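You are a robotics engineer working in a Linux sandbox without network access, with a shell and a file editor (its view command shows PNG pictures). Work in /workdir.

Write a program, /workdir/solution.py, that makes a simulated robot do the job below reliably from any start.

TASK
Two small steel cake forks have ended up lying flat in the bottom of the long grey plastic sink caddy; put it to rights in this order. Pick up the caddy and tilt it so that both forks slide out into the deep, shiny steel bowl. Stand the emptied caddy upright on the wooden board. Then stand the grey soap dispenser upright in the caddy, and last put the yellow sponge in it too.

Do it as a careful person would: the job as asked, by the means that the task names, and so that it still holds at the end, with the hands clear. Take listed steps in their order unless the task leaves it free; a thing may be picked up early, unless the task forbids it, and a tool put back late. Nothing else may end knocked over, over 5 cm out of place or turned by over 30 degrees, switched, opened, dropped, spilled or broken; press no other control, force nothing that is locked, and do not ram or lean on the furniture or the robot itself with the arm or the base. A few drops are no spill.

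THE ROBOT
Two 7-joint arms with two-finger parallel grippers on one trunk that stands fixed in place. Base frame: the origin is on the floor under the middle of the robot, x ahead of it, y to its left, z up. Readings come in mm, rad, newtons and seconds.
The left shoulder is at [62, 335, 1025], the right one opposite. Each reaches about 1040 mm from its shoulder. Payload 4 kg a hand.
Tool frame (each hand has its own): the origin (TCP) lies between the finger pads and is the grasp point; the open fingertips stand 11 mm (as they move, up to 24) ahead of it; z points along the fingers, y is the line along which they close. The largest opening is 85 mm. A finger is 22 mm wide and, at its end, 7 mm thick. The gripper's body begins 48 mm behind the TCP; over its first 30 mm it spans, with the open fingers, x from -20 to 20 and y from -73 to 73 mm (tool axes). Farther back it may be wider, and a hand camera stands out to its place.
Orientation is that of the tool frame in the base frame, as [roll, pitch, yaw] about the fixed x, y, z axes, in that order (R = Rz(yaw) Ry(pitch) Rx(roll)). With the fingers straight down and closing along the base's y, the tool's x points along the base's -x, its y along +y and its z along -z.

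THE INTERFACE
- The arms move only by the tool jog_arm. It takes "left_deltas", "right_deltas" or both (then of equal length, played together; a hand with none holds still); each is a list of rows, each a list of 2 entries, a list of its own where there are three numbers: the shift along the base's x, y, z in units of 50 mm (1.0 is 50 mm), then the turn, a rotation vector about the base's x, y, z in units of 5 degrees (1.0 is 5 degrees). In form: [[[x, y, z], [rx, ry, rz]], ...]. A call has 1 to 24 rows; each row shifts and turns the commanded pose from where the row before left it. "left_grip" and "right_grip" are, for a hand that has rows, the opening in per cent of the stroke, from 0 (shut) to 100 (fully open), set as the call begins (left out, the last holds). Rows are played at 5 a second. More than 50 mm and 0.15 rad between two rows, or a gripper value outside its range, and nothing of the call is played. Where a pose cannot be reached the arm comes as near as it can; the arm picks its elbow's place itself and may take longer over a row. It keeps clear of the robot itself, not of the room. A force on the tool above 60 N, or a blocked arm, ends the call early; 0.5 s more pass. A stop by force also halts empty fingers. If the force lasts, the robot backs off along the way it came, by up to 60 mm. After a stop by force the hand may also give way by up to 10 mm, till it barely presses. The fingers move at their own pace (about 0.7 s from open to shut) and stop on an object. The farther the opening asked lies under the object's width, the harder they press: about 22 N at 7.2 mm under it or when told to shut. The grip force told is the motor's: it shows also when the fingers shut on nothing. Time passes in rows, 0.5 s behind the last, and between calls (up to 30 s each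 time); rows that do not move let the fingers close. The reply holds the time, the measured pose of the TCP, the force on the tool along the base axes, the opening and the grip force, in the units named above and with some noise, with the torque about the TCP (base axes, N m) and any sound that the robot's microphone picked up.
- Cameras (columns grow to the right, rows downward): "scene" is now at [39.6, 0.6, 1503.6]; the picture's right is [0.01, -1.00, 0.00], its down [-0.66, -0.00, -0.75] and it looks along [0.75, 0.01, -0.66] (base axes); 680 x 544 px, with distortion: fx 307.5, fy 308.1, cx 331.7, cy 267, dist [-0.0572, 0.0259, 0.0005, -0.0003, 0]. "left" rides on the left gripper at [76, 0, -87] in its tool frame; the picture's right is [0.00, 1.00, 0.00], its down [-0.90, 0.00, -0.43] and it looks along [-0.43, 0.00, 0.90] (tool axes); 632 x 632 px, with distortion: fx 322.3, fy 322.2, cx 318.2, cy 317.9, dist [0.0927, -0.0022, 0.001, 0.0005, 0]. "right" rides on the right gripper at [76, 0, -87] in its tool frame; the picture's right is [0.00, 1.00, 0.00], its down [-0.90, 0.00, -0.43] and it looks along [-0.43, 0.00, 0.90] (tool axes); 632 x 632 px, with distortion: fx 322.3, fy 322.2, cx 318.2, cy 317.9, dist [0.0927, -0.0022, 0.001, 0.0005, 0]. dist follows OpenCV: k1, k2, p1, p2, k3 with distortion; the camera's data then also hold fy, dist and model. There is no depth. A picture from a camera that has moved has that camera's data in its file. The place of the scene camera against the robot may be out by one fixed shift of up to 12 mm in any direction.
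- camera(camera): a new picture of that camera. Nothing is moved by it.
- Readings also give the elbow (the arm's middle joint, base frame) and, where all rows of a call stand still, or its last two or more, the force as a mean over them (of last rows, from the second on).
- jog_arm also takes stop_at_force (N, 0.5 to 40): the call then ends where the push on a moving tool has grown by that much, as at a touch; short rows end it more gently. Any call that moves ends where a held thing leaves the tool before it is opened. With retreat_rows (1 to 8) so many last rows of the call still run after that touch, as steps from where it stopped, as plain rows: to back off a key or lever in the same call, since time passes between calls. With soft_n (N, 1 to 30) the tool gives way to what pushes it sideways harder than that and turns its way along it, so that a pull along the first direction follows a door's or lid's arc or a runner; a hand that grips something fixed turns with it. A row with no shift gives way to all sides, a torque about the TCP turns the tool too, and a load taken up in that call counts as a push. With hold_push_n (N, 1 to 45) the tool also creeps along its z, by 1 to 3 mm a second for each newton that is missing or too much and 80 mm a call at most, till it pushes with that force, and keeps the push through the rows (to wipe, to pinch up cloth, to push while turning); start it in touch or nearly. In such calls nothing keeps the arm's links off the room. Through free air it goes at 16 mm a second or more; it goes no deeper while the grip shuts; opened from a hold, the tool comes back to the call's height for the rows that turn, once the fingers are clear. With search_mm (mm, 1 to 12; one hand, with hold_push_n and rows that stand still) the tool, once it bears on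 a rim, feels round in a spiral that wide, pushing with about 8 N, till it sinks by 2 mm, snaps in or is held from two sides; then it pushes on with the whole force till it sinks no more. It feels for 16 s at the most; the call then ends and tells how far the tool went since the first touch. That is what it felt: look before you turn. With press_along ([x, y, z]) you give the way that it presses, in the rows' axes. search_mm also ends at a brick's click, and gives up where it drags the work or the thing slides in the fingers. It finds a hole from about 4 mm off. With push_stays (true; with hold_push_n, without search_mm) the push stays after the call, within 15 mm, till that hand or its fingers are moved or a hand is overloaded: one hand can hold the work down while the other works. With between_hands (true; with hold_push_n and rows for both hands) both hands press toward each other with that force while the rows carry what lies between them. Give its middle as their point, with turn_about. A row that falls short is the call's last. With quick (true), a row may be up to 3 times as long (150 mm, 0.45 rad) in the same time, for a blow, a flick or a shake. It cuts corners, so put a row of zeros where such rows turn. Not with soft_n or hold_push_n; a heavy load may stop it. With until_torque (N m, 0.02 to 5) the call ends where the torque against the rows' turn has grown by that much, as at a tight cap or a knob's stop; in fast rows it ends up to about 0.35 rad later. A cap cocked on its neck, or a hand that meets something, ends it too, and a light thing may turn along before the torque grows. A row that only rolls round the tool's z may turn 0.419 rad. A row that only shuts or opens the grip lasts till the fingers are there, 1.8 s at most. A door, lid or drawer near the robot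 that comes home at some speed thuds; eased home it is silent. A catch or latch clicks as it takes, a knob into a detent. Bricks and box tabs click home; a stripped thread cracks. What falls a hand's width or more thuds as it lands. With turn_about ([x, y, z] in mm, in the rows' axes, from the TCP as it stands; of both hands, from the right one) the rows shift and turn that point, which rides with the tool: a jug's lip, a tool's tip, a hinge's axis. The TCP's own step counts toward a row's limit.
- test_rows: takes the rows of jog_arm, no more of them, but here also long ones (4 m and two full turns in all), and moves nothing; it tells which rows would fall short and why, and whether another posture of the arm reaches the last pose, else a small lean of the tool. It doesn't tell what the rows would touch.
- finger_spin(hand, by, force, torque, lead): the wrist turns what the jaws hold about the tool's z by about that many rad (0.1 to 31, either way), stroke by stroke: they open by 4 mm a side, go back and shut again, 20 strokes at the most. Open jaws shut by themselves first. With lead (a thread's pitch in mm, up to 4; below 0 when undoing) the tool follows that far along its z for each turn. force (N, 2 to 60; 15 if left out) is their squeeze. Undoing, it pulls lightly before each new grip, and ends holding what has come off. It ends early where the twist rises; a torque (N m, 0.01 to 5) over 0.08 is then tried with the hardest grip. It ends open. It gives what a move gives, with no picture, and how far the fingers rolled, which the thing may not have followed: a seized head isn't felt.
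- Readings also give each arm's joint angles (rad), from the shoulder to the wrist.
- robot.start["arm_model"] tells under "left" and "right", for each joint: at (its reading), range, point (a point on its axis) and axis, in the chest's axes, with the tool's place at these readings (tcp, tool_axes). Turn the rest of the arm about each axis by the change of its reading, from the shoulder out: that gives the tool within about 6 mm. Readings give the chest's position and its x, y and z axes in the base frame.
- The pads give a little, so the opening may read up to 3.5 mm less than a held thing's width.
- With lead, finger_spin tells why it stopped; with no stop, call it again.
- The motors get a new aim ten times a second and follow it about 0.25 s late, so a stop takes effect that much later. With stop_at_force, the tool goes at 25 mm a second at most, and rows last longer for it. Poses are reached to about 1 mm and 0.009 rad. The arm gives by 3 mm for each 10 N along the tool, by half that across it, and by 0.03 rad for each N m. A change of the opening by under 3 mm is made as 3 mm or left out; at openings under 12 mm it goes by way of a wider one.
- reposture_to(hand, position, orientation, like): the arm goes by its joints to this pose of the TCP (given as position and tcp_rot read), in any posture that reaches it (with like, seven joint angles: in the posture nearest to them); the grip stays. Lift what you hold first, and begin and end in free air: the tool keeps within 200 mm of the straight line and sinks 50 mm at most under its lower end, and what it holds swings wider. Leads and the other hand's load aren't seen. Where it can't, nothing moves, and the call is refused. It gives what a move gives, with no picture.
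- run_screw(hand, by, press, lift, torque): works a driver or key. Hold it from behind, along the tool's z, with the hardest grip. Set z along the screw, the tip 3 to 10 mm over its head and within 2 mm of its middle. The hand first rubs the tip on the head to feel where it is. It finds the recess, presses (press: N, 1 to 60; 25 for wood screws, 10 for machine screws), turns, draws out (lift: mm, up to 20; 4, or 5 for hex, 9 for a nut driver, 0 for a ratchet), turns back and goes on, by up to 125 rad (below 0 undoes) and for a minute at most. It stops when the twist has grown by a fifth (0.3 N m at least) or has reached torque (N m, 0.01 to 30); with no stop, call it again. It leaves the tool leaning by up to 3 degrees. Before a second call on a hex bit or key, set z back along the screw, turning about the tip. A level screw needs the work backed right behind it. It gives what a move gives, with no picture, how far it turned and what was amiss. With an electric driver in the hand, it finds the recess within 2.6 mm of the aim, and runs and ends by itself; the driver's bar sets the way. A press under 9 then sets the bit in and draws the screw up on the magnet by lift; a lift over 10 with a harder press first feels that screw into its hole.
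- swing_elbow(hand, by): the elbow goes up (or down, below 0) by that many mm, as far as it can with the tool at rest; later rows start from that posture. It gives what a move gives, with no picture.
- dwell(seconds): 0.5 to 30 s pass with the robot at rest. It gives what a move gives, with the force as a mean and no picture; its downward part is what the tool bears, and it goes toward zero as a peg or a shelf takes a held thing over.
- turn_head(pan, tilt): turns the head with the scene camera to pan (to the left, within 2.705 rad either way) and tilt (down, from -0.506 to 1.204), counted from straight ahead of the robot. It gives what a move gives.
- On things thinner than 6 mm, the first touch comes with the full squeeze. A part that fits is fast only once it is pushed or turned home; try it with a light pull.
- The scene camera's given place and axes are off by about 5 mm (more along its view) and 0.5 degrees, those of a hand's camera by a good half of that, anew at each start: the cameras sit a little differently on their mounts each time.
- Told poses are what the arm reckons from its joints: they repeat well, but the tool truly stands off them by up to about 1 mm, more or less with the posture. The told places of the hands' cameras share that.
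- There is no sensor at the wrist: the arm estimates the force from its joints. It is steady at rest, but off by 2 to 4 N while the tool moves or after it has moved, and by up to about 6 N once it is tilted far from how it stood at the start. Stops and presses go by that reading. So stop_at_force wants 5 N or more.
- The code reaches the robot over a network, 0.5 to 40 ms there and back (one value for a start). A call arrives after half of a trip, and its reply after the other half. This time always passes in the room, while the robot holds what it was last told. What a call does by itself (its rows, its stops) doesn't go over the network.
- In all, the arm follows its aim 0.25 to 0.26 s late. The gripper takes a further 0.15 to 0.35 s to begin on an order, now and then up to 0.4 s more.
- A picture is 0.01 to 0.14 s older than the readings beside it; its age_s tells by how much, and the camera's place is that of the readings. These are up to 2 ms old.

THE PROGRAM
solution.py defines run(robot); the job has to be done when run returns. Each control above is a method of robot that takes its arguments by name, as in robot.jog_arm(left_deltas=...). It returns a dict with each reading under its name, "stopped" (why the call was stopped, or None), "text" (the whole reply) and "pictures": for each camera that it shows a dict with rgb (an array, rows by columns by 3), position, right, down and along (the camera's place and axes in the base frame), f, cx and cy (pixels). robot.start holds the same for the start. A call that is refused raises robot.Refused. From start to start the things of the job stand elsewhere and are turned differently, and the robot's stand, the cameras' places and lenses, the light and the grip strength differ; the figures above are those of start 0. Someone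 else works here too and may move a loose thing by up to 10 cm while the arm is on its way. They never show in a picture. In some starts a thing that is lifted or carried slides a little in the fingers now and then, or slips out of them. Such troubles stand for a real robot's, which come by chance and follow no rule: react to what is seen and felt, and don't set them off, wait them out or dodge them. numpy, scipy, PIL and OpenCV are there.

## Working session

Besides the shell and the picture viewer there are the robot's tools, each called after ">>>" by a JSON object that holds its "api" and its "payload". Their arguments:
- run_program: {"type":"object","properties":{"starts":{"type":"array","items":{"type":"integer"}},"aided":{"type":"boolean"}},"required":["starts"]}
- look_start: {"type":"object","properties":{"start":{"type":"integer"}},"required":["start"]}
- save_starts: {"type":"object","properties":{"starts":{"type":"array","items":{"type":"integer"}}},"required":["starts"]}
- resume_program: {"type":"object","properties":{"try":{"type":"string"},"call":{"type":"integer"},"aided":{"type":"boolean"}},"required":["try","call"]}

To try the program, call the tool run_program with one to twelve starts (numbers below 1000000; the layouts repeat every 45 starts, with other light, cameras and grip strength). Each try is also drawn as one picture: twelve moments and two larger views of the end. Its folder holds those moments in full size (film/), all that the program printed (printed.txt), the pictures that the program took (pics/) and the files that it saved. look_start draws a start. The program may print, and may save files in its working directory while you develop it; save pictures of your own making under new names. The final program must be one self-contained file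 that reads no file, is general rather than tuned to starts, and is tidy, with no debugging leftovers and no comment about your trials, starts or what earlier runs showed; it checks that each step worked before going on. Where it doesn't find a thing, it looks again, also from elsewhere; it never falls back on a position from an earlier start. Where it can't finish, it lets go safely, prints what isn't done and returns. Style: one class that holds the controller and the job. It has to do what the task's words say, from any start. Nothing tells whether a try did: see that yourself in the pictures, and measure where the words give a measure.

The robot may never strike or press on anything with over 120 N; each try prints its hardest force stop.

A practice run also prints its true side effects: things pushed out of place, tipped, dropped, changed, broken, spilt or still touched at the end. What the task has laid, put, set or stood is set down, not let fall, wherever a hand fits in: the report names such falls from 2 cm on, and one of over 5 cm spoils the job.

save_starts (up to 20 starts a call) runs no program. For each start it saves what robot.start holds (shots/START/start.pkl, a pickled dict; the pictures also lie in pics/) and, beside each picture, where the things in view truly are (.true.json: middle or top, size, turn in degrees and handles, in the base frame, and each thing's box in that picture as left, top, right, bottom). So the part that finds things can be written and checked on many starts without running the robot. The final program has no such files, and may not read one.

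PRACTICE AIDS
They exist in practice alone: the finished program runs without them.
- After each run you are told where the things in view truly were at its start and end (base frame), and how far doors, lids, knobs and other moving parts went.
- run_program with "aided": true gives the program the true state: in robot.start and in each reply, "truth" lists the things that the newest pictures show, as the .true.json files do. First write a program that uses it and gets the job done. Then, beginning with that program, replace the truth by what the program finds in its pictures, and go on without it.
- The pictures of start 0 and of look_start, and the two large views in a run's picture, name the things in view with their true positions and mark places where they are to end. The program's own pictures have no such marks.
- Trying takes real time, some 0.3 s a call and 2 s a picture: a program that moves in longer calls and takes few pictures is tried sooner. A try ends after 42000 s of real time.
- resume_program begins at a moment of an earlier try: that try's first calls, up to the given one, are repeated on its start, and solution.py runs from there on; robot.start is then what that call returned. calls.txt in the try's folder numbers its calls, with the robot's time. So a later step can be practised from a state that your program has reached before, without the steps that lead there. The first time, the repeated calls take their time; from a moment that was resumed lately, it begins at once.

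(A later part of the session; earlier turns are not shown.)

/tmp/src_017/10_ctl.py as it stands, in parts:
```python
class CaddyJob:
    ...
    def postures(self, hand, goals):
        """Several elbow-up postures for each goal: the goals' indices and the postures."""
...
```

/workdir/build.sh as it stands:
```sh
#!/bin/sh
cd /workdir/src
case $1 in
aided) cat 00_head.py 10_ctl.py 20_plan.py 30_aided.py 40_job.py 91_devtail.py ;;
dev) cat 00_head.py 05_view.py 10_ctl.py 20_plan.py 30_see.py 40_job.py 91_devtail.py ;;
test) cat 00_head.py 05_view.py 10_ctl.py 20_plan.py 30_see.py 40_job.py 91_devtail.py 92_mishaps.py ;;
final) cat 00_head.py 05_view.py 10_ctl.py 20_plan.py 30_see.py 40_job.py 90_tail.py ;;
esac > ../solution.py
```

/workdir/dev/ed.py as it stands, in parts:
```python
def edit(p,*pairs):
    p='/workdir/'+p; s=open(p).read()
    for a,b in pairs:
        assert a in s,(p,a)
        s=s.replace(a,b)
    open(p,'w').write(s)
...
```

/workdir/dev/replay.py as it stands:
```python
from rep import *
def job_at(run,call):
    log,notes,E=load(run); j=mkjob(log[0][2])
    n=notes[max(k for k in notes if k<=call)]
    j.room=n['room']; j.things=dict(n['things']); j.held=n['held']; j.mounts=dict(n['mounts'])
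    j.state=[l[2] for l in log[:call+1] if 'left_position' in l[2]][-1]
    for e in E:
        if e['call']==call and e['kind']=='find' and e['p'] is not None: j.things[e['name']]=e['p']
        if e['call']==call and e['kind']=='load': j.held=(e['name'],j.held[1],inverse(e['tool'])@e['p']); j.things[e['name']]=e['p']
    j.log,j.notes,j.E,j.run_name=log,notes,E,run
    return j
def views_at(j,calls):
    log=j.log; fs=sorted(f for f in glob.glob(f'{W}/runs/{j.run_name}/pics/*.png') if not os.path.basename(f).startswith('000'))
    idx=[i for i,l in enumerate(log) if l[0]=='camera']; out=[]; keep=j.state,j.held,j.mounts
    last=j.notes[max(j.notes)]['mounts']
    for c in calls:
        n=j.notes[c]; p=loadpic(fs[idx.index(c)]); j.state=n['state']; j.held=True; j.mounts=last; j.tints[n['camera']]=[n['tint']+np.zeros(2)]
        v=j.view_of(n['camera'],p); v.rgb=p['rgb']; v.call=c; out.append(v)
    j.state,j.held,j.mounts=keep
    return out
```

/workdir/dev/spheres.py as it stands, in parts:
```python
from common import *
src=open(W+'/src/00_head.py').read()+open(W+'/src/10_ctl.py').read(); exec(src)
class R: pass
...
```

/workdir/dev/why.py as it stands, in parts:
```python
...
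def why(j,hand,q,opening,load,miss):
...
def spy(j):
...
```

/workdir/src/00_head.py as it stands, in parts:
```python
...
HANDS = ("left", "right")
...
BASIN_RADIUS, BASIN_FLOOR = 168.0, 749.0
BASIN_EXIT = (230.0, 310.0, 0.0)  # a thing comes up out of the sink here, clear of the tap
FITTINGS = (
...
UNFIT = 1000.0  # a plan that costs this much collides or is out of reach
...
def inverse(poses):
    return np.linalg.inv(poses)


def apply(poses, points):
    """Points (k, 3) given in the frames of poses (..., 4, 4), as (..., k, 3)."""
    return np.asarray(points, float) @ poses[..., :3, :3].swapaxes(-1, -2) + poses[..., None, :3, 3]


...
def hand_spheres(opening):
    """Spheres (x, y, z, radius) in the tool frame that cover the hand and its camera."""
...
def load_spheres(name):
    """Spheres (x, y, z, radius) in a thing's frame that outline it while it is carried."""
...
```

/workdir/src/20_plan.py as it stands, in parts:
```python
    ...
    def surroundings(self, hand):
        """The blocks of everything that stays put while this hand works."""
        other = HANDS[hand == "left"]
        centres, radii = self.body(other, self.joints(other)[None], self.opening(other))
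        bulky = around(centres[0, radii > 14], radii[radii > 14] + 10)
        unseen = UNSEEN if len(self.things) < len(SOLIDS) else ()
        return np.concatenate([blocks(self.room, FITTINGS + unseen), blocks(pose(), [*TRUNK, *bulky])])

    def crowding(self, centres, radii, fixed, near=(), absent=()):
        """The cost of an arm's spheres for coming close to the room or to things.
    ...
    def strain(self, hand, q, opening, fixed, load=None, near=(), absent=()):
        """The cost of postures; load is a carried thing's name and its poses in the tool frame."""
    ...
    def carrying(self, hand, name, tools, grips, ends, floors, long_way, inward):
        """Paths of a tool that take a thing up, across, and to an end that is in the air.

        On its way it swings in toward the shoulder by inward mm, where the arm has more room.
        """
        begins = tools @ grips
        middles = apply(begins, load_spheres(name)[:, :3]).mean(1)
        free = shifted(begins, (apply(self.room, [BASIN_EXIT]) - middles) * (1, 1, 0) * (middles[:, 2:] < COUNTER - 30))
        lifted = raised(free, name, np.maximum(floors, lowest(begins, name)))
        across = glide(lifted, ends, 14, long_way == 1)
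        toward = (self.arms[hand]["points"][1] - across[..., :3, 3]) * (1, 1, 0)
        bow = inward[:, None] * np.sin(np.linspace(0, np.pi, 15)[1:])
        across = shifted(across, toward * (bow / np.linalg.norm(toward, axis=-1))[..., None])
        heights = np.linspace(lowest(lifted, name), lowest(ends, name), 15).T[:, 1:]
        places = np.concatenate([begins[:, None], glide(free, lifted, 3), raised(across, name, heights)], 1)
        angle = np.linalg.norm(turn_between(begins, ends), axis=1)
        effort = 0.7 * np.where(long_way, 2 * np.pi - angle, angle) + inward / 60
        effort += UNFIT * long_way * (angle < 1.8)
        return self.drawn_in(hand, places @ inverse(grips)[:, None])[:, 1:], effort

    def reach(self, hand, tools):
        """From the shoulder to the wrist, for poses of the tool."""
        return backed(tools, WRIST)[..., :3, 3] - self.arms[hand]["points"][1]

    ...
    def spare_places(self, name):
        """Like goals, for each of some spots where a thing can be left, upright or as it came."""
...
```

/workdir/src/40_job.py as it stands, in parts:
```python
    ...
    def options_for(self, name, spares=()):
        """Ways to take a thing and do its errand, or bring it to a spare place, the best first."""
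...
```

```bash
cd /workdir; ls dev runs; cat dev/t_opt.py; cat dev/judge.py; cat dev/t_top2.py | head -60
```

```text
dev:
base.py
cab.py
common.py
data.py
dbg1.py
dbg2.py
dbg3.py
dbg4.py
dbg5.py
dbg6.py
ed.py
fake.py
fitik.py
forks.py
groups.py
hand.py
hand2.py
judge.py
jumps.py
kin.py
lg.py
lg2.py
log.pkl
meas.py
mont.py
ortho.py
ov.py
overlay.py
plantest.py
rep.py
replay.py
runfake.sh
see.py
spheres.py
summ.py
t1.py
t2.py
t3.py
t_all.py
t_all2.py
t_c95.py
t_cal.py
t_clear.py
t_close.py
t_col.py
t_collect.py
t_disp.py
t_droop.py
t_fing.py
t_fk2.py
t_forks.py
t_fp.py
t_head.py
t_hook.py
t_ld.py
t_learn.py
t_lie.py
t_lie2.py
t_lie3.py
t_lie4.py
t_lie5.py
t_lie6.py
t_ly.py
t_merit.py
t_miss.py
t_mv.py
t_nop.py
t_opt.py
t_pour.py
t_pour2.py
t_rep.py
t_rim.py
t_room.py
t_room2.py
t_roomfit.py
t_shape.py
t_show.py
t_sink.py
t_sk.py
t_sk2.py
t_sl2.py
t_slide.py
t_survey.py
t_top.py
t_top2.py
t_vw.py
t_w63.py
topview.py
v1.py
v2.py
v3.py
v4.py
v5.py
vis.py
why.py

runs:
003_start4
004_start4
005_start4
006_start12
006_start16
007_start16
008_start0
008_start1
008_start16
008_start19
008_start30
008_start8
009_start15
009_start2
009_start22
009_start27
009_start3
009_start31
009_start34
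009_start7
010_start10
010_start13
010_start15
010_start18
010_start2
010_start34
010_start5
010_start7
010_start76
010_start9
011_start0
011_start1
011_start10
011_start13
012_start47
012_start48
012_start49
012_start50
012_start51
012_start52
012_start53
012_start54
012_start56
012_start57
013_start59
013_start60
013_start61
013_start62
013_start63
013_start64
013_start65
013_start66
013_start67
013_start68
013_start69
014_start68
014_start69
014_start70
014_start71
015_start54
015_start63
015_start70
015_start71
016_start72
016_start73
016_start74
016_start75
016_start76
016_start77
016_start78
016_start79
017_start100
017_start104
017_start91
017_start95
from replay import *
import time
for r in sorted(sum((glob.glob(W+'/runs/'+a+'*') for a in sys.argv[1:]),[])):
    run=os.path.basename(r); log,notes,E=load(run); out=[]
    for name in HOLDS:
        es=[e for e in E if e['kind']=='options' and e['name']==name]
        if not es: continue
        e=es[-1 if name=='sponge' else 0]; j=job_at(run,e['call']); j.held=None; j.poured=name!='caddy'; j.origin=j.things[name]
        if name=='dispenser': j.rate_ends()
        o=j.options_for(name); out.append(f"{name[:4]} {e['best'][0][0] if e['best'] else -1:.0f}/{e['n']} -> {o[0][0] if o else -1:.0f}/{len(o)}")
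    print(run,*out,sep=' | ',flush=True)
from replay import *
for r in sorted(glob.glob(W+'/runs/'+sys.argv[1]+'*')):
    run=os.path.basename(r); log,notes,E=load(run); last={}; forks=None
    for i,(n,k,x) in enumerate(log):
        T=x.get('truth',[]); f=[t for t in T if t['name']=='cake fork']
        for t in T:
            if 'centre' in t: last[t['name']]=t
        if len(f)==2: forks=i,f
    b=np.array(last[NAMES['bowl']]['centre']); c=last[NAMES['caddy']]; C=pose(c['centre'],c['yaw']); B=last[NAMES['board']]
    rel=lambda n:apply(inverse(C),[last[NAMES[n]]['centre']])[0].round().astype(int).tolist()
    print(run,'forks@',forks[0],[(round(float(np.hypot(*(f['centre']-b)[:2]))),round(f['centre'][2]-900)) for f in forks[1]],'caddy',round(float(np.hypot(*(np.array(c['centre'])-B['centre'])[:2]))),round((c['yaw']-B['yaw']+90)%180-90),c['tilt'],'disp',rel('dispenser'),last[NAMES['dispenser']]['tilt'],'sponge',rel('sponge'))
from why import *
CASES=[('012_start56',452,154,-89),('012_start51',491,237,-114),('012_start52',244,92,-9),('013_start67',511,229,-87),('016_start78',431,131,-117),('013_start64',499,262,-176),('016_start78',461,168,42),('011_start13',519,192,-113),('012_start50',186,8,37),('013_start64',472,287,167),('013_start61',519,110,-97),('016_start78',468,65,27),('012_start51',506,178,102),('012_start51',538,194,-90),('012_start51',538,194,90)]
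def setup(run,x,y,a):
    log,notes,E=load(run)
    j=job_at(run,[e['call'] for e in E if e['kind']=='options' and e['name']=='dispenser'][0]); j.poured=True; j.held=None
    j.things['dispenser']=j.origin=j.room@pose((x,y,900),a)@pose((-62,0,28),0,90)@pose(yaw=60)
    return j
if __name__=='__main__':
  for case in CASES[int(sys.argv[1])::2]:
    j=setup(*case); out=[]
    for grasps,liking,opening in j.grasps('dispenser'):
        tools=j.things['dispenser']@grasps; sp=hand_spheres(opening)
        for hand in HANDS:
            ok=np.flatnonzero(j.crowding(apply(tools,sp[:,:3]),sp[:,3],j.surroundings(hand),('dispenser',))<UNFIT)
            r=np.linalg.norm(j.reach(hand,tools[ok]),axis=1).min() if len(ok) else 0
            if r>800: continue
            i,q=j.postures(hand,tools[ok]); n=0; w=''
            if len(i):
                c=j.strain(hand,q,opening,j.surroundings(hand),near=('dispenser',)); n=(c<UNFIT).sum(); w=why(j,hand,q,opening,None,np.zeros(len(q))) if not n else ''
            out.append(f'{opening}{hand[0]} fit {len(ok)} reach {r:.0f} ik {len(i)} free {n} {w}')
    o=j.options_for('dispenser',j.spare_places('dispenser'))
    print(case,'AB'[int(abs(yaw_of(j.room))<20)],[round(x[0]) for x in o[:1]],*(out if not o else ()),sep=' | ',flush=True)
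```

```bash
cd /workdir/dev; export OMP_NUM_THREADS=1; (timeout 550 python t_opt.py 016_start72 016_start73 016_start74 016_start75 > /tmp/o1.txt 2>&1 &) ; timeout 550 python t_opt.py 016_start76 016_start77 016_start78 016_start79 > /tmp/o2.txt 2>&1; sleep 5; cat /tmp/o1.txt /tmp/o2.txt
```

```text
016_start72 | cadd 19/27 -> 27/25 | disp 6/70 -> 7/70 | spon 8/15 -> 9/15
016_start73 | cadd 19/20 -> 28/20 | disp 3/44 -> 3/47 | spon 8/17 -> 8/17
016_start74 | cadd 17/17 -> 20/14 | disp 4/11 -> 5/12 | spon 16/24 -> 17/24
016_start75 | cadd 14/20 -> 20/20 | disp 34/24 -> 35/24 | spon 7/24 -> 7/21
016_start76 | cadd 14/18 -> 22/16 | disp 10/23 -> 10/23 | spon 8/24 -> 8/19
016_start77 | cadd 27/17 -> 37/13 | disp 13/19 -> 13/19 | spon 7/24 -> 7/24
016_start78 | cadd 27/11 -> 34/11 | disp 10/47 -> 10/47 | spon 14/20 -> 14/20
016_start79 | cadd 36/6 -> 51/6 | disp 5/41 -> 4/42 | spon 9/5 -> 9/5
```

```bash
cd /workdir; cp -r src /tmp/src_018; ./build.sh test; python -c "import ast;ast.parse(open('solution.py').read())"; wc solution.py
```

```text
 1698 11034 90539 solution.py
```

>>> {"api": "run_program", "payload": {"starts": [95,107,112], "aided": true}}

```text
start 95: the program ran to its end; ended at 338 s after 177 calls; force stops 0; side effects: soap bottle tipped; soap bottle was dropped, not set down; picture: runs/018_start95/film.png
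truly, at the start (base frame, mm): sink caddy middle [844.0, -23.0, 927.0], turned -58.0 degrees; small steel mixing bowl middle [675.0, 92.0, 956.0], turned 47.0 degrees; cake fork middle [856.0, -15.0, 907.0], turned -58.0 degrees; sandwich board middle [626.0, -211.0, 906.0], turned 48.0 degrees; washing-up liquid dispenser middle [779.0, 221.0, 962.0], turned -178.0 degrees; sink caddy top [844.0, -23.0, 906.0], turned -58.0 degrees; dish sponge middle [827.0, -191.0, 915.0]
truly, at the end (base frame, mm): sink caddy middle [630.0, -215.0, 939.0], turned -132.0 degrees; small steel mixing bowl middle [675.0, 92.0, 956.0], turned 47.0 degrees; cake fork middle [629.0, 110.0, 967.0], turned -5.0 degrees; cake fork middle [664.0, 78.0, 953.0], turned 39.0 degrees; sandwich board middle [626.0, -211.0, 906.0], turned 48.0 degrees; washing-up liquid dispenser middle [593.0, 361.0, 776.0], turned -1.0 degrees; sink caddy top [630.0, -215.0, 918.0], turned -132.0 degrees; dish sponge middle [827.0, -191.0, 915.0]; blue dish cloth middle [252.0, 559.0, 916.0], its own corners [[170.0, 519.0, 901.0], [274.0, 482.0, 902.0], [372.0, 554.0, 901.0], [201.0, 667.0, 924.0]], 51% lying open; water glass middle [580.0, -453.0, 963.0], turned -20.0 degrees; black patterned coffee cup middle [377.0, -641.0, 931.0], turned -26.0 degrees; tap spout middle [675.0, 533.0, 1117.0], turned to 0.0 degrees (shut -35.0, open 50.0); glass water jug middle [572.0, -580.0, 1008.0], turned -155.0 degrees; black patterned coffee saucer middle [370.0, -638.0, 908.0], turned -45.0 degrees
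truly, parts that move: tap spout turns from -35 (shut) to 50 (open) degrees: 0 at the start, 0 to 0 on the way, 0 at the end; soap pump slides from 0 (shut) to 14 (open) mm: -0 at the start, -0 to -0 on the way, -0 at the end; kitchen tap lever turns from 0 (shut) to 48 (open) degrees: -0 at the start, -0 to -0 on the way, -0 at the end; corner drawer slides from 0 (shut) to 379 (open) mm: 0 at the start, 0 to 0 on the way, 0 at the end; glass wall cupboard door turns from 0 (shut) to 92 (open) degrees: 0 at the start, 0 to 0 on the way, 0 at the end
STAGED sink
Trying again: the dispenser slipped out.
Trying again: no way to reach the dispenser.
Trying again: no way to reach the dispenser.
Trying again: no way to reach the dispenser.
Trying again: no way to reach the dispenser.
Trying again: no way to reach the dispenser.
Trying again: no way to reach the dispenser.
Trying again: no way to reach the dispenser.
Not done: the dispenser is not in its place

start 107: the program ran to its end; ended at 343 s after 206 calls; force stops 0; side effects: none; picture: runs/018_start107/film.png
truly, at the start (base frame, mm): sink caddy middle [543.0, -605.0, 927.0], turned 104.0 degrees; small steel mixing bowl middle [533.0, -377.0, 956.0], turned -157.0 degrees; cake fork middle [529.0, -609.0, 907.0], turned 104.0 degrees; cake fork middle [557.0, -602.0, 907.0], turned 104.0 degrees; sandwich board middle [221.0, -617.0, 906.0], turned 95.0 degrees; washing-up liquid dispenser middle [905.0, -329.0, 963.0], turned 110.0 degrees; sink caddy top [543.0, -605.0, 906.0], turned 104.0 degrees; dish sponge middle [400.0, -720.0, 915.0]; hob spark button middle [505.0, 375.0, 964.0], slid to -0.0 (shut 0.0, open 3.0); front left hob knob middle [585.0, 375.0, 970.0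], turned to 0.0 degrees (shut 0.0, open 160.0); blue dish cloth middle [524.0, 217.0, 916.0], its own corners [[437.0, 247.0, 901.0], [485.0, 147.0, 902.0], [604.0, 129.0, 901.0], [564.0, 329.0, 924.0]], 51% lying open; steel soup pot lid middle [605.0, 555.0, 1089.0], turned -90.0 degrees; back left hob knob middle [670.0, 375.0, 970.0], turned to 0.0 degrees (shut 0.0, open 160.0); steel soup pot middle [605.0, 555.0, 1027.0], turned -90.0 degrees; hob drawer middle [626.0, 379.0, 764.0], slid to 0.0 (shut 0.0, open 379.0)
truly, at the end (base frame, mm): sink caddy middle [225.0, -625.0, 939.0], turned 95.0 degrees; small steel mixing bowl middle [533.0, -377.0, 956.0], turned -157.0 degrees; cake fork middle [492.0, -349.0, 968.0], turned -11.0 degrees; cake fork middle [543.0, -390.0, 952.0], turned 105.0 degrees; sandwich board middle [221.0, -617.0, 906.0], turned 95.0 degrees; washing-up liquid dispenser middle [219.0, -569.0, 980.0], turned 59.0 degrees; sink caddy top [225.0, -625.0, 918.0], turned 95.0 degrees; dish sponge middle [227.0, -664.0, 933.0]; soap pump middle [232.0, -577.0, 1072.0], slid to -0.0 (shut 0.0, open 14.0); hob spark button middle [505.0, 375.0, 964.0], slid to -0.0 (shut 0.0, open 3.0); front left hob knob middle [585.0, 375.0, 970.0], turned to 0.0 degrees (shut 0.0, open 160.0); steel soup pot lid middle [605.0, 555.0, 1089.0], turned -90.0 degrees; steel soup pot middle [605.0, 555.0, 1027.0], turned -90.0 degrees; blue dish cloth middle [524.0, 217.0, 916.0], its own corners [[437.0, 247.0, 901.0], [485.0, 147.0, 902.0], [604.0, 129.0, 901.0], [564.0, 329.0, 924.0]], 51% lying open; back left hob knob middle [670.0, 375.0, 970.0], turned to 0.0 degrees (shut 0.0, open 160.0)
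truly, parts that move: hob spark button slides from 0 (shut) to 3 (open) mm: -0 at the start, -0 to -0 on the way, -0 at the end; front left hob knob turns from 0 (shut) to 160 (open) degrees: 0 at the start, 0 to 0 on the way, 0 at the end; back left hob knob turns from 0 (shut) to 160 (open) degrees: 0 at the start, 0 to 0 on the way, 0 at the end; hob drawer slides from 0 (shut) to 379 (open) mm: 0 at the start, 0 to 0 on the way, 0 at the end; tap spout turns from -35 (shut) to 50 (open) degrees: 0 at the start, 0 to 0 on the way, 0 at the end; soap pump slides from 0 (shut) to 14 (open) mm: -0 at the start, -0 to -0 on the way, -0 at the end; corner drawer slides from 0 (shut) to 379 (open) mm: 0 at the start, 0 to 0 on the way, 0 at the end; kitchen tap lever turns from 0 (shut) to 48 (open) degrees: -0 at the start, -0 to -0 on the way, -0 at the end
STAGED sink
Trying again: the dispenser slipped out.
Trying again: the dispenser has moved.

start 112: the program ran to its end; ended at 304 s after 188 calls; force stops 0; side effects: none; picture: runs/018_start112/film.png
truly, at the start (base frame, mm): sink caddy middle [545.0, -658.0, 927.0], turned 88.0 degrees; small steel mixing bowl middle [448.0, -331.0, 956.0], turned 94.0 degrees; cake fork middle [559.0, -659.0, 907.0], turned 88.0 degrees; sandwich board middle [148.0, -631.0, 906.0], turned 111.0 degrees; washing-up liquid dispenser middle [829.0, -342.0, 962.0], turned 144.0 degrees; dish sponge middle [350.0, -720.0, 915.0]; hob spark button middle [455.0, 375.0, 964.0], slid to -0.0 (shut 0.0, open 3.0); front left hob knob middle [535.0, 375.0, 970.0], turned to 0.0 degrees (shut 0.0, open 160.0); blue dish cloth middle [474.0, 217.0, 916.0], its own corners [[387.0, 247.0, 901.0],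 [435.0, 147.0, 902.0], [554.0, 129.0, 901.0], [514.0, 329.0, 924.0]], 51% lying open; steel soup pot lid middle [555.0, 555.0, 1089.0], turned -90.0 degrees; back left hob knob middle [620.0, 375.0, 970.0], turned to 0.0 degrees (shut 0.0, open 160.0); steel soup pot middle [555.0, 555.0, 1027.0], turned -90.0 degrees; front right hob knob middle [705.0, 375.0, 970.0], turned to 0.0 degrees (shut 0.0, open 160.0); hob drawer middle [576.0, 379.0, 764.0], slid to 0.0 (shut 0.0, open 379.0)
truly, at the end (base frame, mm): sink caddy middle [159.0, -633.0, 939.0], turned -26.0 degrees; small steel mixing bowl middle [448.0, -331.0, 956.0], turned 94.0 degrees; cake fork middle [440.0, -284.0, 967.0], turned -92.0 degrees; cake fork middle [449.0, -373.0, 964.0], turned 81.0 degrees; sandwich board middle [148.0, -631.0, 906.0], turned 111.0 degrees; washing-up liquid dispenser middle [108.0, -612.0, 980.0], turned -28.0 degrees; sink caddy top [159.0, -633.0, 918.0], turned -26.0 degrees; dish sponge middle [194.0, -647.0, 933.0]; hob spark button middle [455.0, 375.0, 964.0], slid to -0.0 (shut 0.0, open 3.0); steel soup pot lid middle [555.0, 555.0, 1089.0], turned -90.0 degrees; steel soup pot middle [555.0, 555.0, 1027.0], turned -90.0 degrees; soap pump middle [101.0, -625.0, 1072.0], slid to -0.0 (shut 0.0, open 14.0); back left hob knob middle [620.0, 375.0, 970.0], turned to 0.0 degrees (shut 0.0, open 160.0); blue dish cloth middle [474.0, 217.0, 916.0], its own corners [[387.0, 247.0, 901.0], [435.0, 147.0, 902.0], [554.0, 129.0, 901.0], [514.0, 329.0, 924.0]], 51% lying open; front right hob knob middle [705.0, 375.0, 970.0], turned to 0.0 degrees (shut 0.0, open 160.0)
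truly, parts that move: hob spark button slides from 0 (shut) to 3 (open) mm: -0 at the start, -0 to -0 on the way, -0 at the end; front left hob knob turns from 0 (shut) to 160 (open) degrees: 0 at the start, 0 to 0 on the way, 0 at the end; back left hob knob turns from 0 (shut) to 160 (open) degrees: 0 at the start, 0 to 0 on the way, 0 at the end; front right hob knob turns from 0 (shut) to 160 (open) degrees: 0 at the start, 0 to 0 on the way, 0 at the end; hob drawer slides from 0 (shut) to 379 (open) mm: 0 at the start, 0 to 0 on the way, 0 at the end; tap spout turns from -35 (shut) to 50 (open) degrees: 0 at the start, 0 to 0 on the way, 0 at the end; soap pump slides from 0 (shut) to 14 (open) mm: -0 at the start, -0 to -0 on the way, -0 at the end; kitchen tap lever turns from 0 (shut) to 48 (open) degrees: -0 at the start, -0 to -0 on the way, -0 at the end
STAGED sink
Trying again: the dispenser slipped out.
```

View /workdir/runs/018_start95/film.png

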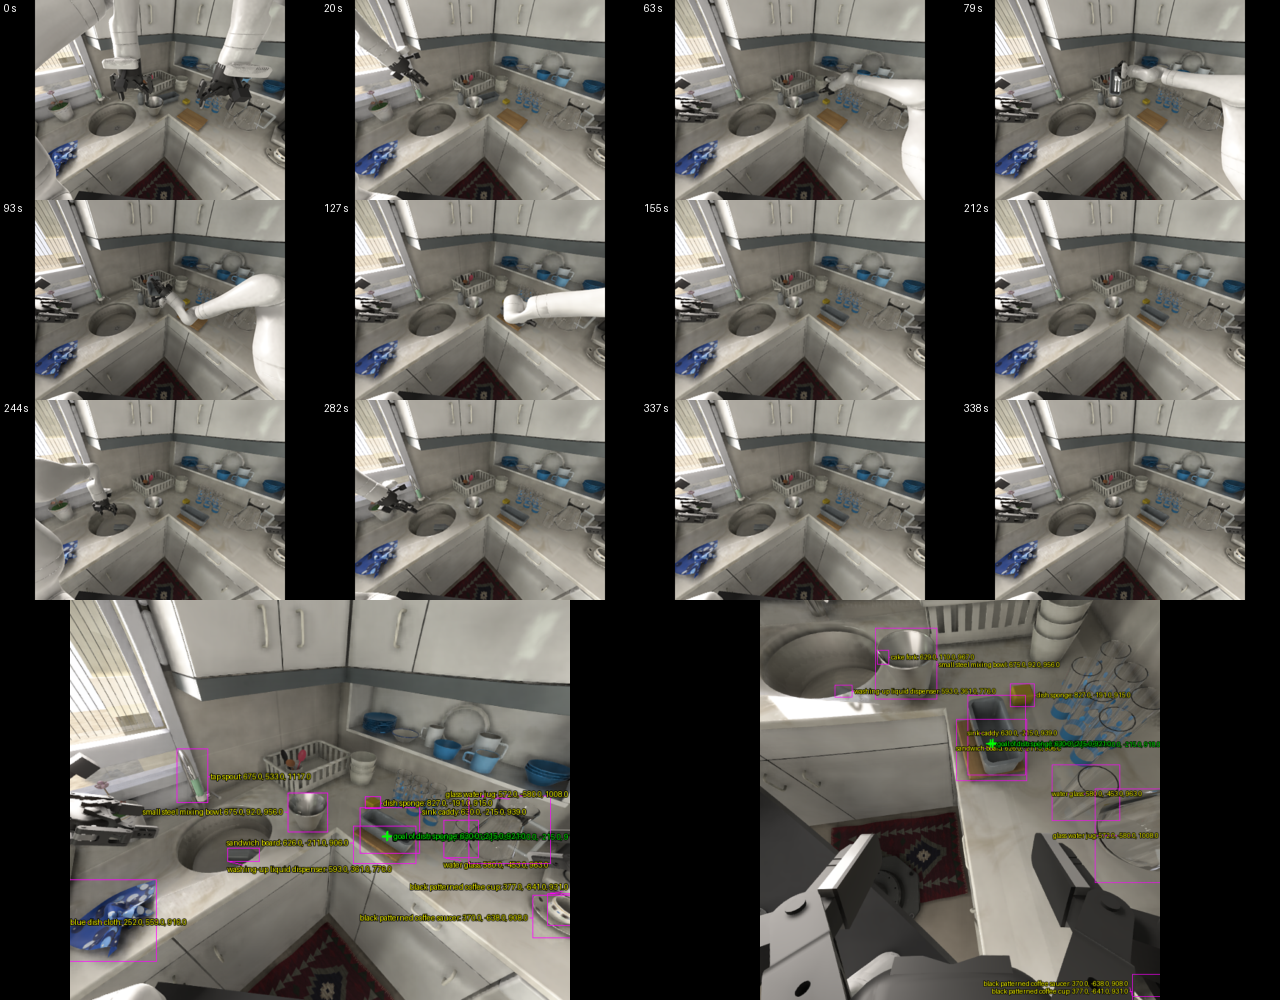

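```bash
cd /workdir/dev; cat why.py replay.py; cat t_sink.py; python rep.py 018_start95 options | cut -c1-200 | tail -20
```

```text
from replay import *
import collections
NF=['wall','wall2','window','unit','unit2','handle','handle2','shelf','rack','spoons','bowls','glasses','glass','jug','cup','tap','tap2','spout','lever','lever2','plant','cloth','hob','pot']
def why(j,hand,q,opening,load,miss):
    fixed=j.surroundings(hand); C,R=j.body(hand,q,opening); lo,hi=j.arms[hand]['range'].T; out={}
    out['miss']=miss>3
    for k in range(7): out[f'lim{k}']=np.minimum(q-lo,hi-q)[:,k]<0.04
    out['straight']=q[:,3]<.3; out['elbow']=C[:,4,2]<1120
    out['top']=(over_worktop(apply(inverse(j.room),C))-R-np.where(R>10,6,1)).min(1)<0
    nf=len(FITTINGS)
    if load: sp=load_spheres(load[0]); c=apply(j.forward(hand,q)[0]@load[1],sp[:,:3])
    for i in range(len(fixed)):
        nm=NF[i] if i<nf else 'trunk' if i<nf+2 else 'other'
        out[nm]=out.get(nm,False)|(clearance(C,R,fixed[i:i+1])<0)
        if load: out['L'+nm]=out.get('L'+nm,False)|(clearance(c,sp[:,3],fixed[i:i+1])<0)
    for n,p in j.others(load[0] if load else ''):
        out[n]=clearance(C,R,solid(n,p))<0
        if load: out['L'+n]=clearance(c,sp[:,3],solid(n,p))<-3
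    return {k:int(v.sum()) for k,v in out.items() if v.sum()}
def spy(j):
    tr=j.trace; cnt=collections.Counter()
    def trace(hand,q,paths,opening,load=None,cost=0.0,**scene):
        tot=np.zeros(len(q))+cost
        for k in range(paths.shape[1]):
            was=tot<UNFIT
            q2,tot=tr(hand,q,paths[:,k:k+1],opening,load,tot,**scene); died=was&(tot>=UNFIT)
            if died.any() and load:
                _,miss=j.solve(hand,q[died],paths[died,k],3)
                cnt.update({(f'lift{k} ' if k<3 and paths.shape[1]>3 else '')+a:b for a,b in why(j,hand,q2[died],opening,(load[0],load[1][died]),miss).items()})
            q=q2
        return q,tot
    j.trace=trace; return cnt
from rep import *
def job_at(run,call):
    log,notes,E=load(run); j=mkjob(log[0][2])
    n=notes[max(k for k in notes if k<=call)]
    j.room=n['room']; j.things=dict(n['things']); j.held=n['held']; j.mounts=dict(n['mounts'])
    j.state=[l[2] for l in log[:call+1] if 'left_position' in l[2]][-1]
    for e in E:
        if e['call']==call and e['kind']=='find' and e['p'] is not None: j.things[e['name']]=e['p']
        if e['call']==call and e['kind']=='load': j.held=(e['name'],j.held[1],inverse(e['tool'])@e['p']); j.things[e['name']]=e['p']
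    j.log,j.notes,j.E,j.run_name=log,notes,E,run
    return j
def views_at(j,calls):
    log=j.log; fs=sorted(f for f in glob.glob(f'{W}/runs/{j.run_name}/pics/*.png') if not os.path.basename(f).startswith('000'))
    idx=[i for i,l in enumerate(log) if l[0]=='camera']; out=[]; keep=j.state,j.held,j.mounts
    last=j.notes[max(j.notes)]['mounts']
    for c in calls:
        n=j.notes[c]; p=loadpic(fs[idx.index(c)]); j.state=n['state']; j.held=True; j.mounts=last; j.tints[n['camera']]=[n['tint']+np.zeros(2)]
        v=j.view_of(n['camera'],p); v.rgb=p['rgb']; v.call=c; out.append(v)
    j.state,j.held,j.mounts=keep
    return out
from why import *
rng=np.random.default_rng(int(sys.argv[1])); N=int(sys.argv[2])
runs=sorted(os.path.basename(r) for r in glob.glob(W+'/runs/01[123]*'))
for k in range(N):
    run=runs[rng.integers(len(runs))]; log,notes,E=load(run)
    j=job_at(run,[e['call'] for e in E if e['kind']=='options' and e['name']=='dispenser'][0]); j.poured=True
    sp=load_spheres('dispenser')
    while True:
        c=np.array(SINK[:2])+rng.uniform(-140,140,2)
        p=j.room@pose((*c,749),rng.uniform(0,360))@pose((-50,0,28),0,90)@pose(yaw=rng.uniform(55,305))
        C=apply(p,sp[:,:3])[None]
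        if (over_worktop(apply(inverse(j.room),C))-sp[:,3]).min()>-8: break
    j.things['dispenser']=j.origin=p
    o=j.options_for('dispenser'); cnt=spy(j); o2=j.options_for('dispenser',j.spare_places('dispenser')) if not o else None
    kp=inverse(j.room)@p
    print('AB'[int(abs(yaw_of(j.room))<20)],c.round(),int(np.degrees(np.arctan2(kp[1,2],kp[0,2]))),[round(x[0]) for x in o[:1]],o2 and [round(x[0]) for x in o2[:1]],cnt.most_common(3) if not o and not o2 else '')
 145 find    dispenser v4 s=0.54 err=[ 1 -3  1] before=[ 1 -2  1] chg=0
 145 options sponge n=30 8 right [ 0.  0. 30.] 36
 145 options sponge n=33 7 right [ 0.  0. 30.] 36
 145 options dispenser n=0 
 145 options dispenser* n=0 
 153 options sponge n=30 8 right [ 0.  0. 30.] 36
 153 options sponge n=33 7 right [ 0.  0. 30.] 36
 153 options dispenser n=0 
 153 options dispenser* n=0 
 161 find    dispenser v4 s=0.54 err=[ 1 -2  1] before=[ 1 -2  1] chg=1
 161 options sponge n=30 8 right [ 0.  0. 30.] 36
 161 options sponge n=33 7 right [ 0.  0. 30.] 36
 161 options dispenser n=0 
 161 options dispenser* n=0 
 169 find    dispenser v4 s=0.53 err=[ 1 -1  1] before=[ 1 -2  1] chg=0
 169 options sponge n=30 8 right [ 0.  0. 30.] 36
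 169 options sponge n=33 7 right [ 0.  0. 30.] 36
 169 options dispenser n=0 
 169 options dispenser* n=0 
 177 find    dispenser v4 s=0.55 err=[ 1 -2  1] before=[ 1 -1  1] chg=0
```

```bash
cd /workdir/dev; export OMP_NUM_THREADS=1; cat > t_s95.py <<'E'
from why import *
j=job_at('018_start95',145); j.poured=True; j.held=None; j.origin=j.things['dispenser']
kp=inverse(j.room)@j.origin; print(kp[:3,3].round(),kp[:3,2].round(2),kp[:3,0].round(2))
for grasps,liking,opening in j.grasps('dispenser'):
    tools=j.things['dispenser']@grasps; sp=hand_spheres(opening)
    for hand in HANDS:
        ok=np.flatnonzero(j.crowding(apply(tools,sp[:,:3]),sp[:,3],j.surroundings(hand),('dispenser',))<UNFIT)
        r=np.linalg.norm(j.reach(hand,tools[ok]),axis=1).min() if len(ok) else 0
        i,q=j.postures(hand,tools[ok]); n=0; w=''
        if len(i):
            c=j.strain(hand,q,opening,j.surroundings(hand),near=('dispenser',)); n=(c<UNFIT).sum(); w=why(j,hand,q,opening,None,np.zeros(len(q)))
        print(f'{opening}{hand[0]} fit {len(ok)} reach {r:.0f} ik {len(i)} free {n} {w}')
cnt=spy(j); o=j.options_for('dispenser',j.spare_places('dispenser')); print(len(o),cnt.most_common(8))
E
python t_s95.py
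```

```text
[269. 362. 777.] [-0.65 -0.76  0.  ] [-0.75  0.64 -0.17]
72l fit 122 reach 416 ik 729 free 658 {'lim4': 8, 'elbow': 7, 'tap2': 45, 'spout': 60, 'dispenser': 18}
72r fit 122 reach 727 ik 6 free 0 {'elbow': 6}
44l fit 9 reach 450 ik 54 free 53 {'tap2': 1, 'spout': 1}
44r fit 9 reach 817 ik 0 free 0 
0 [('lift0 spout', 15990), ('lift0 tap2', 14920), ('lift1 spout', 4122), ('lift1 tap2', 1358)]
```

```bash
cd /workdir/dev; export OMP_NUM_THREADS=1; cat ed.py | head -20; (timeout 560 python t_sink.py 5 16 > /tmp/s1.txt 2>&1 &); timeout 560 python t_sink.py 6 16 > /tmp/s2.txt 2>&1; sleep 15; cat /tmp/s1.txt /tmp/s2.txt | cut -c1-150
```

```text
def edit(p,*pairs):
    p='/workdir/'+p; s=open(p).read()
    for a,b in pairs:
        assert a in s,(p,a)
        s=s.replace(a,b)
    open(p,'w').write(s)
def between(p,a,b,new):
    p='/workdir/'+p; s=open(p).read(); i=s.index(a); k=s.index(b,i) if b else len(s)
    open(p,'w').write(s[:i]+new+s[k:])
B [351. 352.] 102 [25] None 
A [232. 322.] 16 [10] None 
A [308. 274.] 156 [6] None 
B [182. 299.] -69 [] [19] 
A [321. 334.] -72 [9] None 
A [314. 400.] 166 [7] None 
B [232. 408.] -139 [11] None 
B [374. 343.] 163 [11] None 
B [331. 348.] -111 [7] None 
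A [373. 306.] 131 [6] None 
A [266. 411.] -167 [9] None 
B [263. 222.] 15 [] [] []
A [292. 412.] -171 [7] None 
A [263. 380.] 89 [28] None 
B [207. 332.] 94 [11] None 
B [318. 278.] 23 [] [15] 
A [221. 311.] 134 [13] None 
A [302. 397.] 118 [21] None 
A [363. 329.] -134 [18] None 
A [177. 347.] -86 [46] None 
B [214. 325.] -40 [8] None 
A [226. 295.] -42 [18] None 
A [242. 360.] -47 [5] None 
A [308. 374.] 75 [30] None 
A [302. 319.] -170 [6] None 
B [285. 296.] -78 [] [14] 
A [369. 346.] 171 [4] None 
B [177. 292.] 40 [9] None 
B [319. 337.] 44 [] [30] 
A [286. 257.] -1 [] [27] 
A [323. 334.] 93 [8] None 
A [186. 363.] 28 [7] None 
```

```bash
cd /workdir/dev; export OMP_NUM_THREADS=1; python - <<'E'
from ed import *
edit('src/00_head.py',("BASIN_EXIT = (230.0, 310.0, 0.0)  # a thing comes up out of the sink here, clear of the tap","BASIN_EXIT = (218.0, 296.0, 0.0)  # a thing comes up out of the sink here, clear of the tap"))
edit('src/20_plan.py',("        middles = apply(begins, load_spheres(name)[:, :3]).mean(1)\n","        spheres = apply(begins, load_spheres(name)[:, :3])\n        middles = (spheres.min(1) + spheres.max(1)) / 2\n"))
E
cd ..; ./build.sh dev; cd dev; head -20 rep.py | grep -n import; python t_s95.py | tail -1;  (timeout 560 python t_sink.py 5 16 > /tmp/s1.txt 2>&1 &); timeout 500 python t_sink.py 6 16 > /tmp/s2.txt 2>&1; sleep 15; cat /tmp/s1.txt /tmp/s2.txt | cut -c1-150
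```

```text
1:from see import *
8 [('lift1 spout', 4806), ('lift2 unit', 3140), ('lift1 unit', 2884), ('miss', 2405), ('Lbowl', 2242), ('lift0 spout', 1952), ('lift1 tap2', 1602), ('lift2 spout', 1602)]
B [351. 352.] 102 [25] None 
A [232. 322.] 16 [11] None 
A [308. 274.] 156 [6] None 
B [182. 299.] -69 [] [17] 
A [321. 334.] -72 [9] None 
A [314. 400.] 166 [6] None 
B [232. 408.] -139 [12] None 
B [374. 343.] 163 [27] None 
B [331. 348.] -111 [5] None 
A [373. 306.] 131 [7] None 
A [266. 411.] -167 [8] None 
B [263. 222.] 15 [] [] []
A [292. 412.] -171 [5] None 
A [263. 380.] 89 [28] None 
B [207. 332.] 94 [10] None 
B [318. 278.] 23 [] [15] 
A [221. 311.] 134 [9] None 
A [302. 397.] 118 [21] None 
A [363. 329.] -134 [5] None 
A [177. 347.] -86 [14] None 
B [214. 325.] -40 [9] None 
A [226. 295.] -42 [13] None 
A [242. 360.] -47 [5] None 
A [308. 374.] 75 [30] None 
A [302. 319.] -170 [5] None 
B [285. 296.] -78 [] [13] 
A [369. 346.] 171 [5] None 
B [177. 292.] 40 [9] None 
B [319. 337.] 44 [] [29] 
A [286. 257.] -1 [] [26] 
A [323. 334.] 93 [9] None 
A [186. 363.] 28 [8] None 
```

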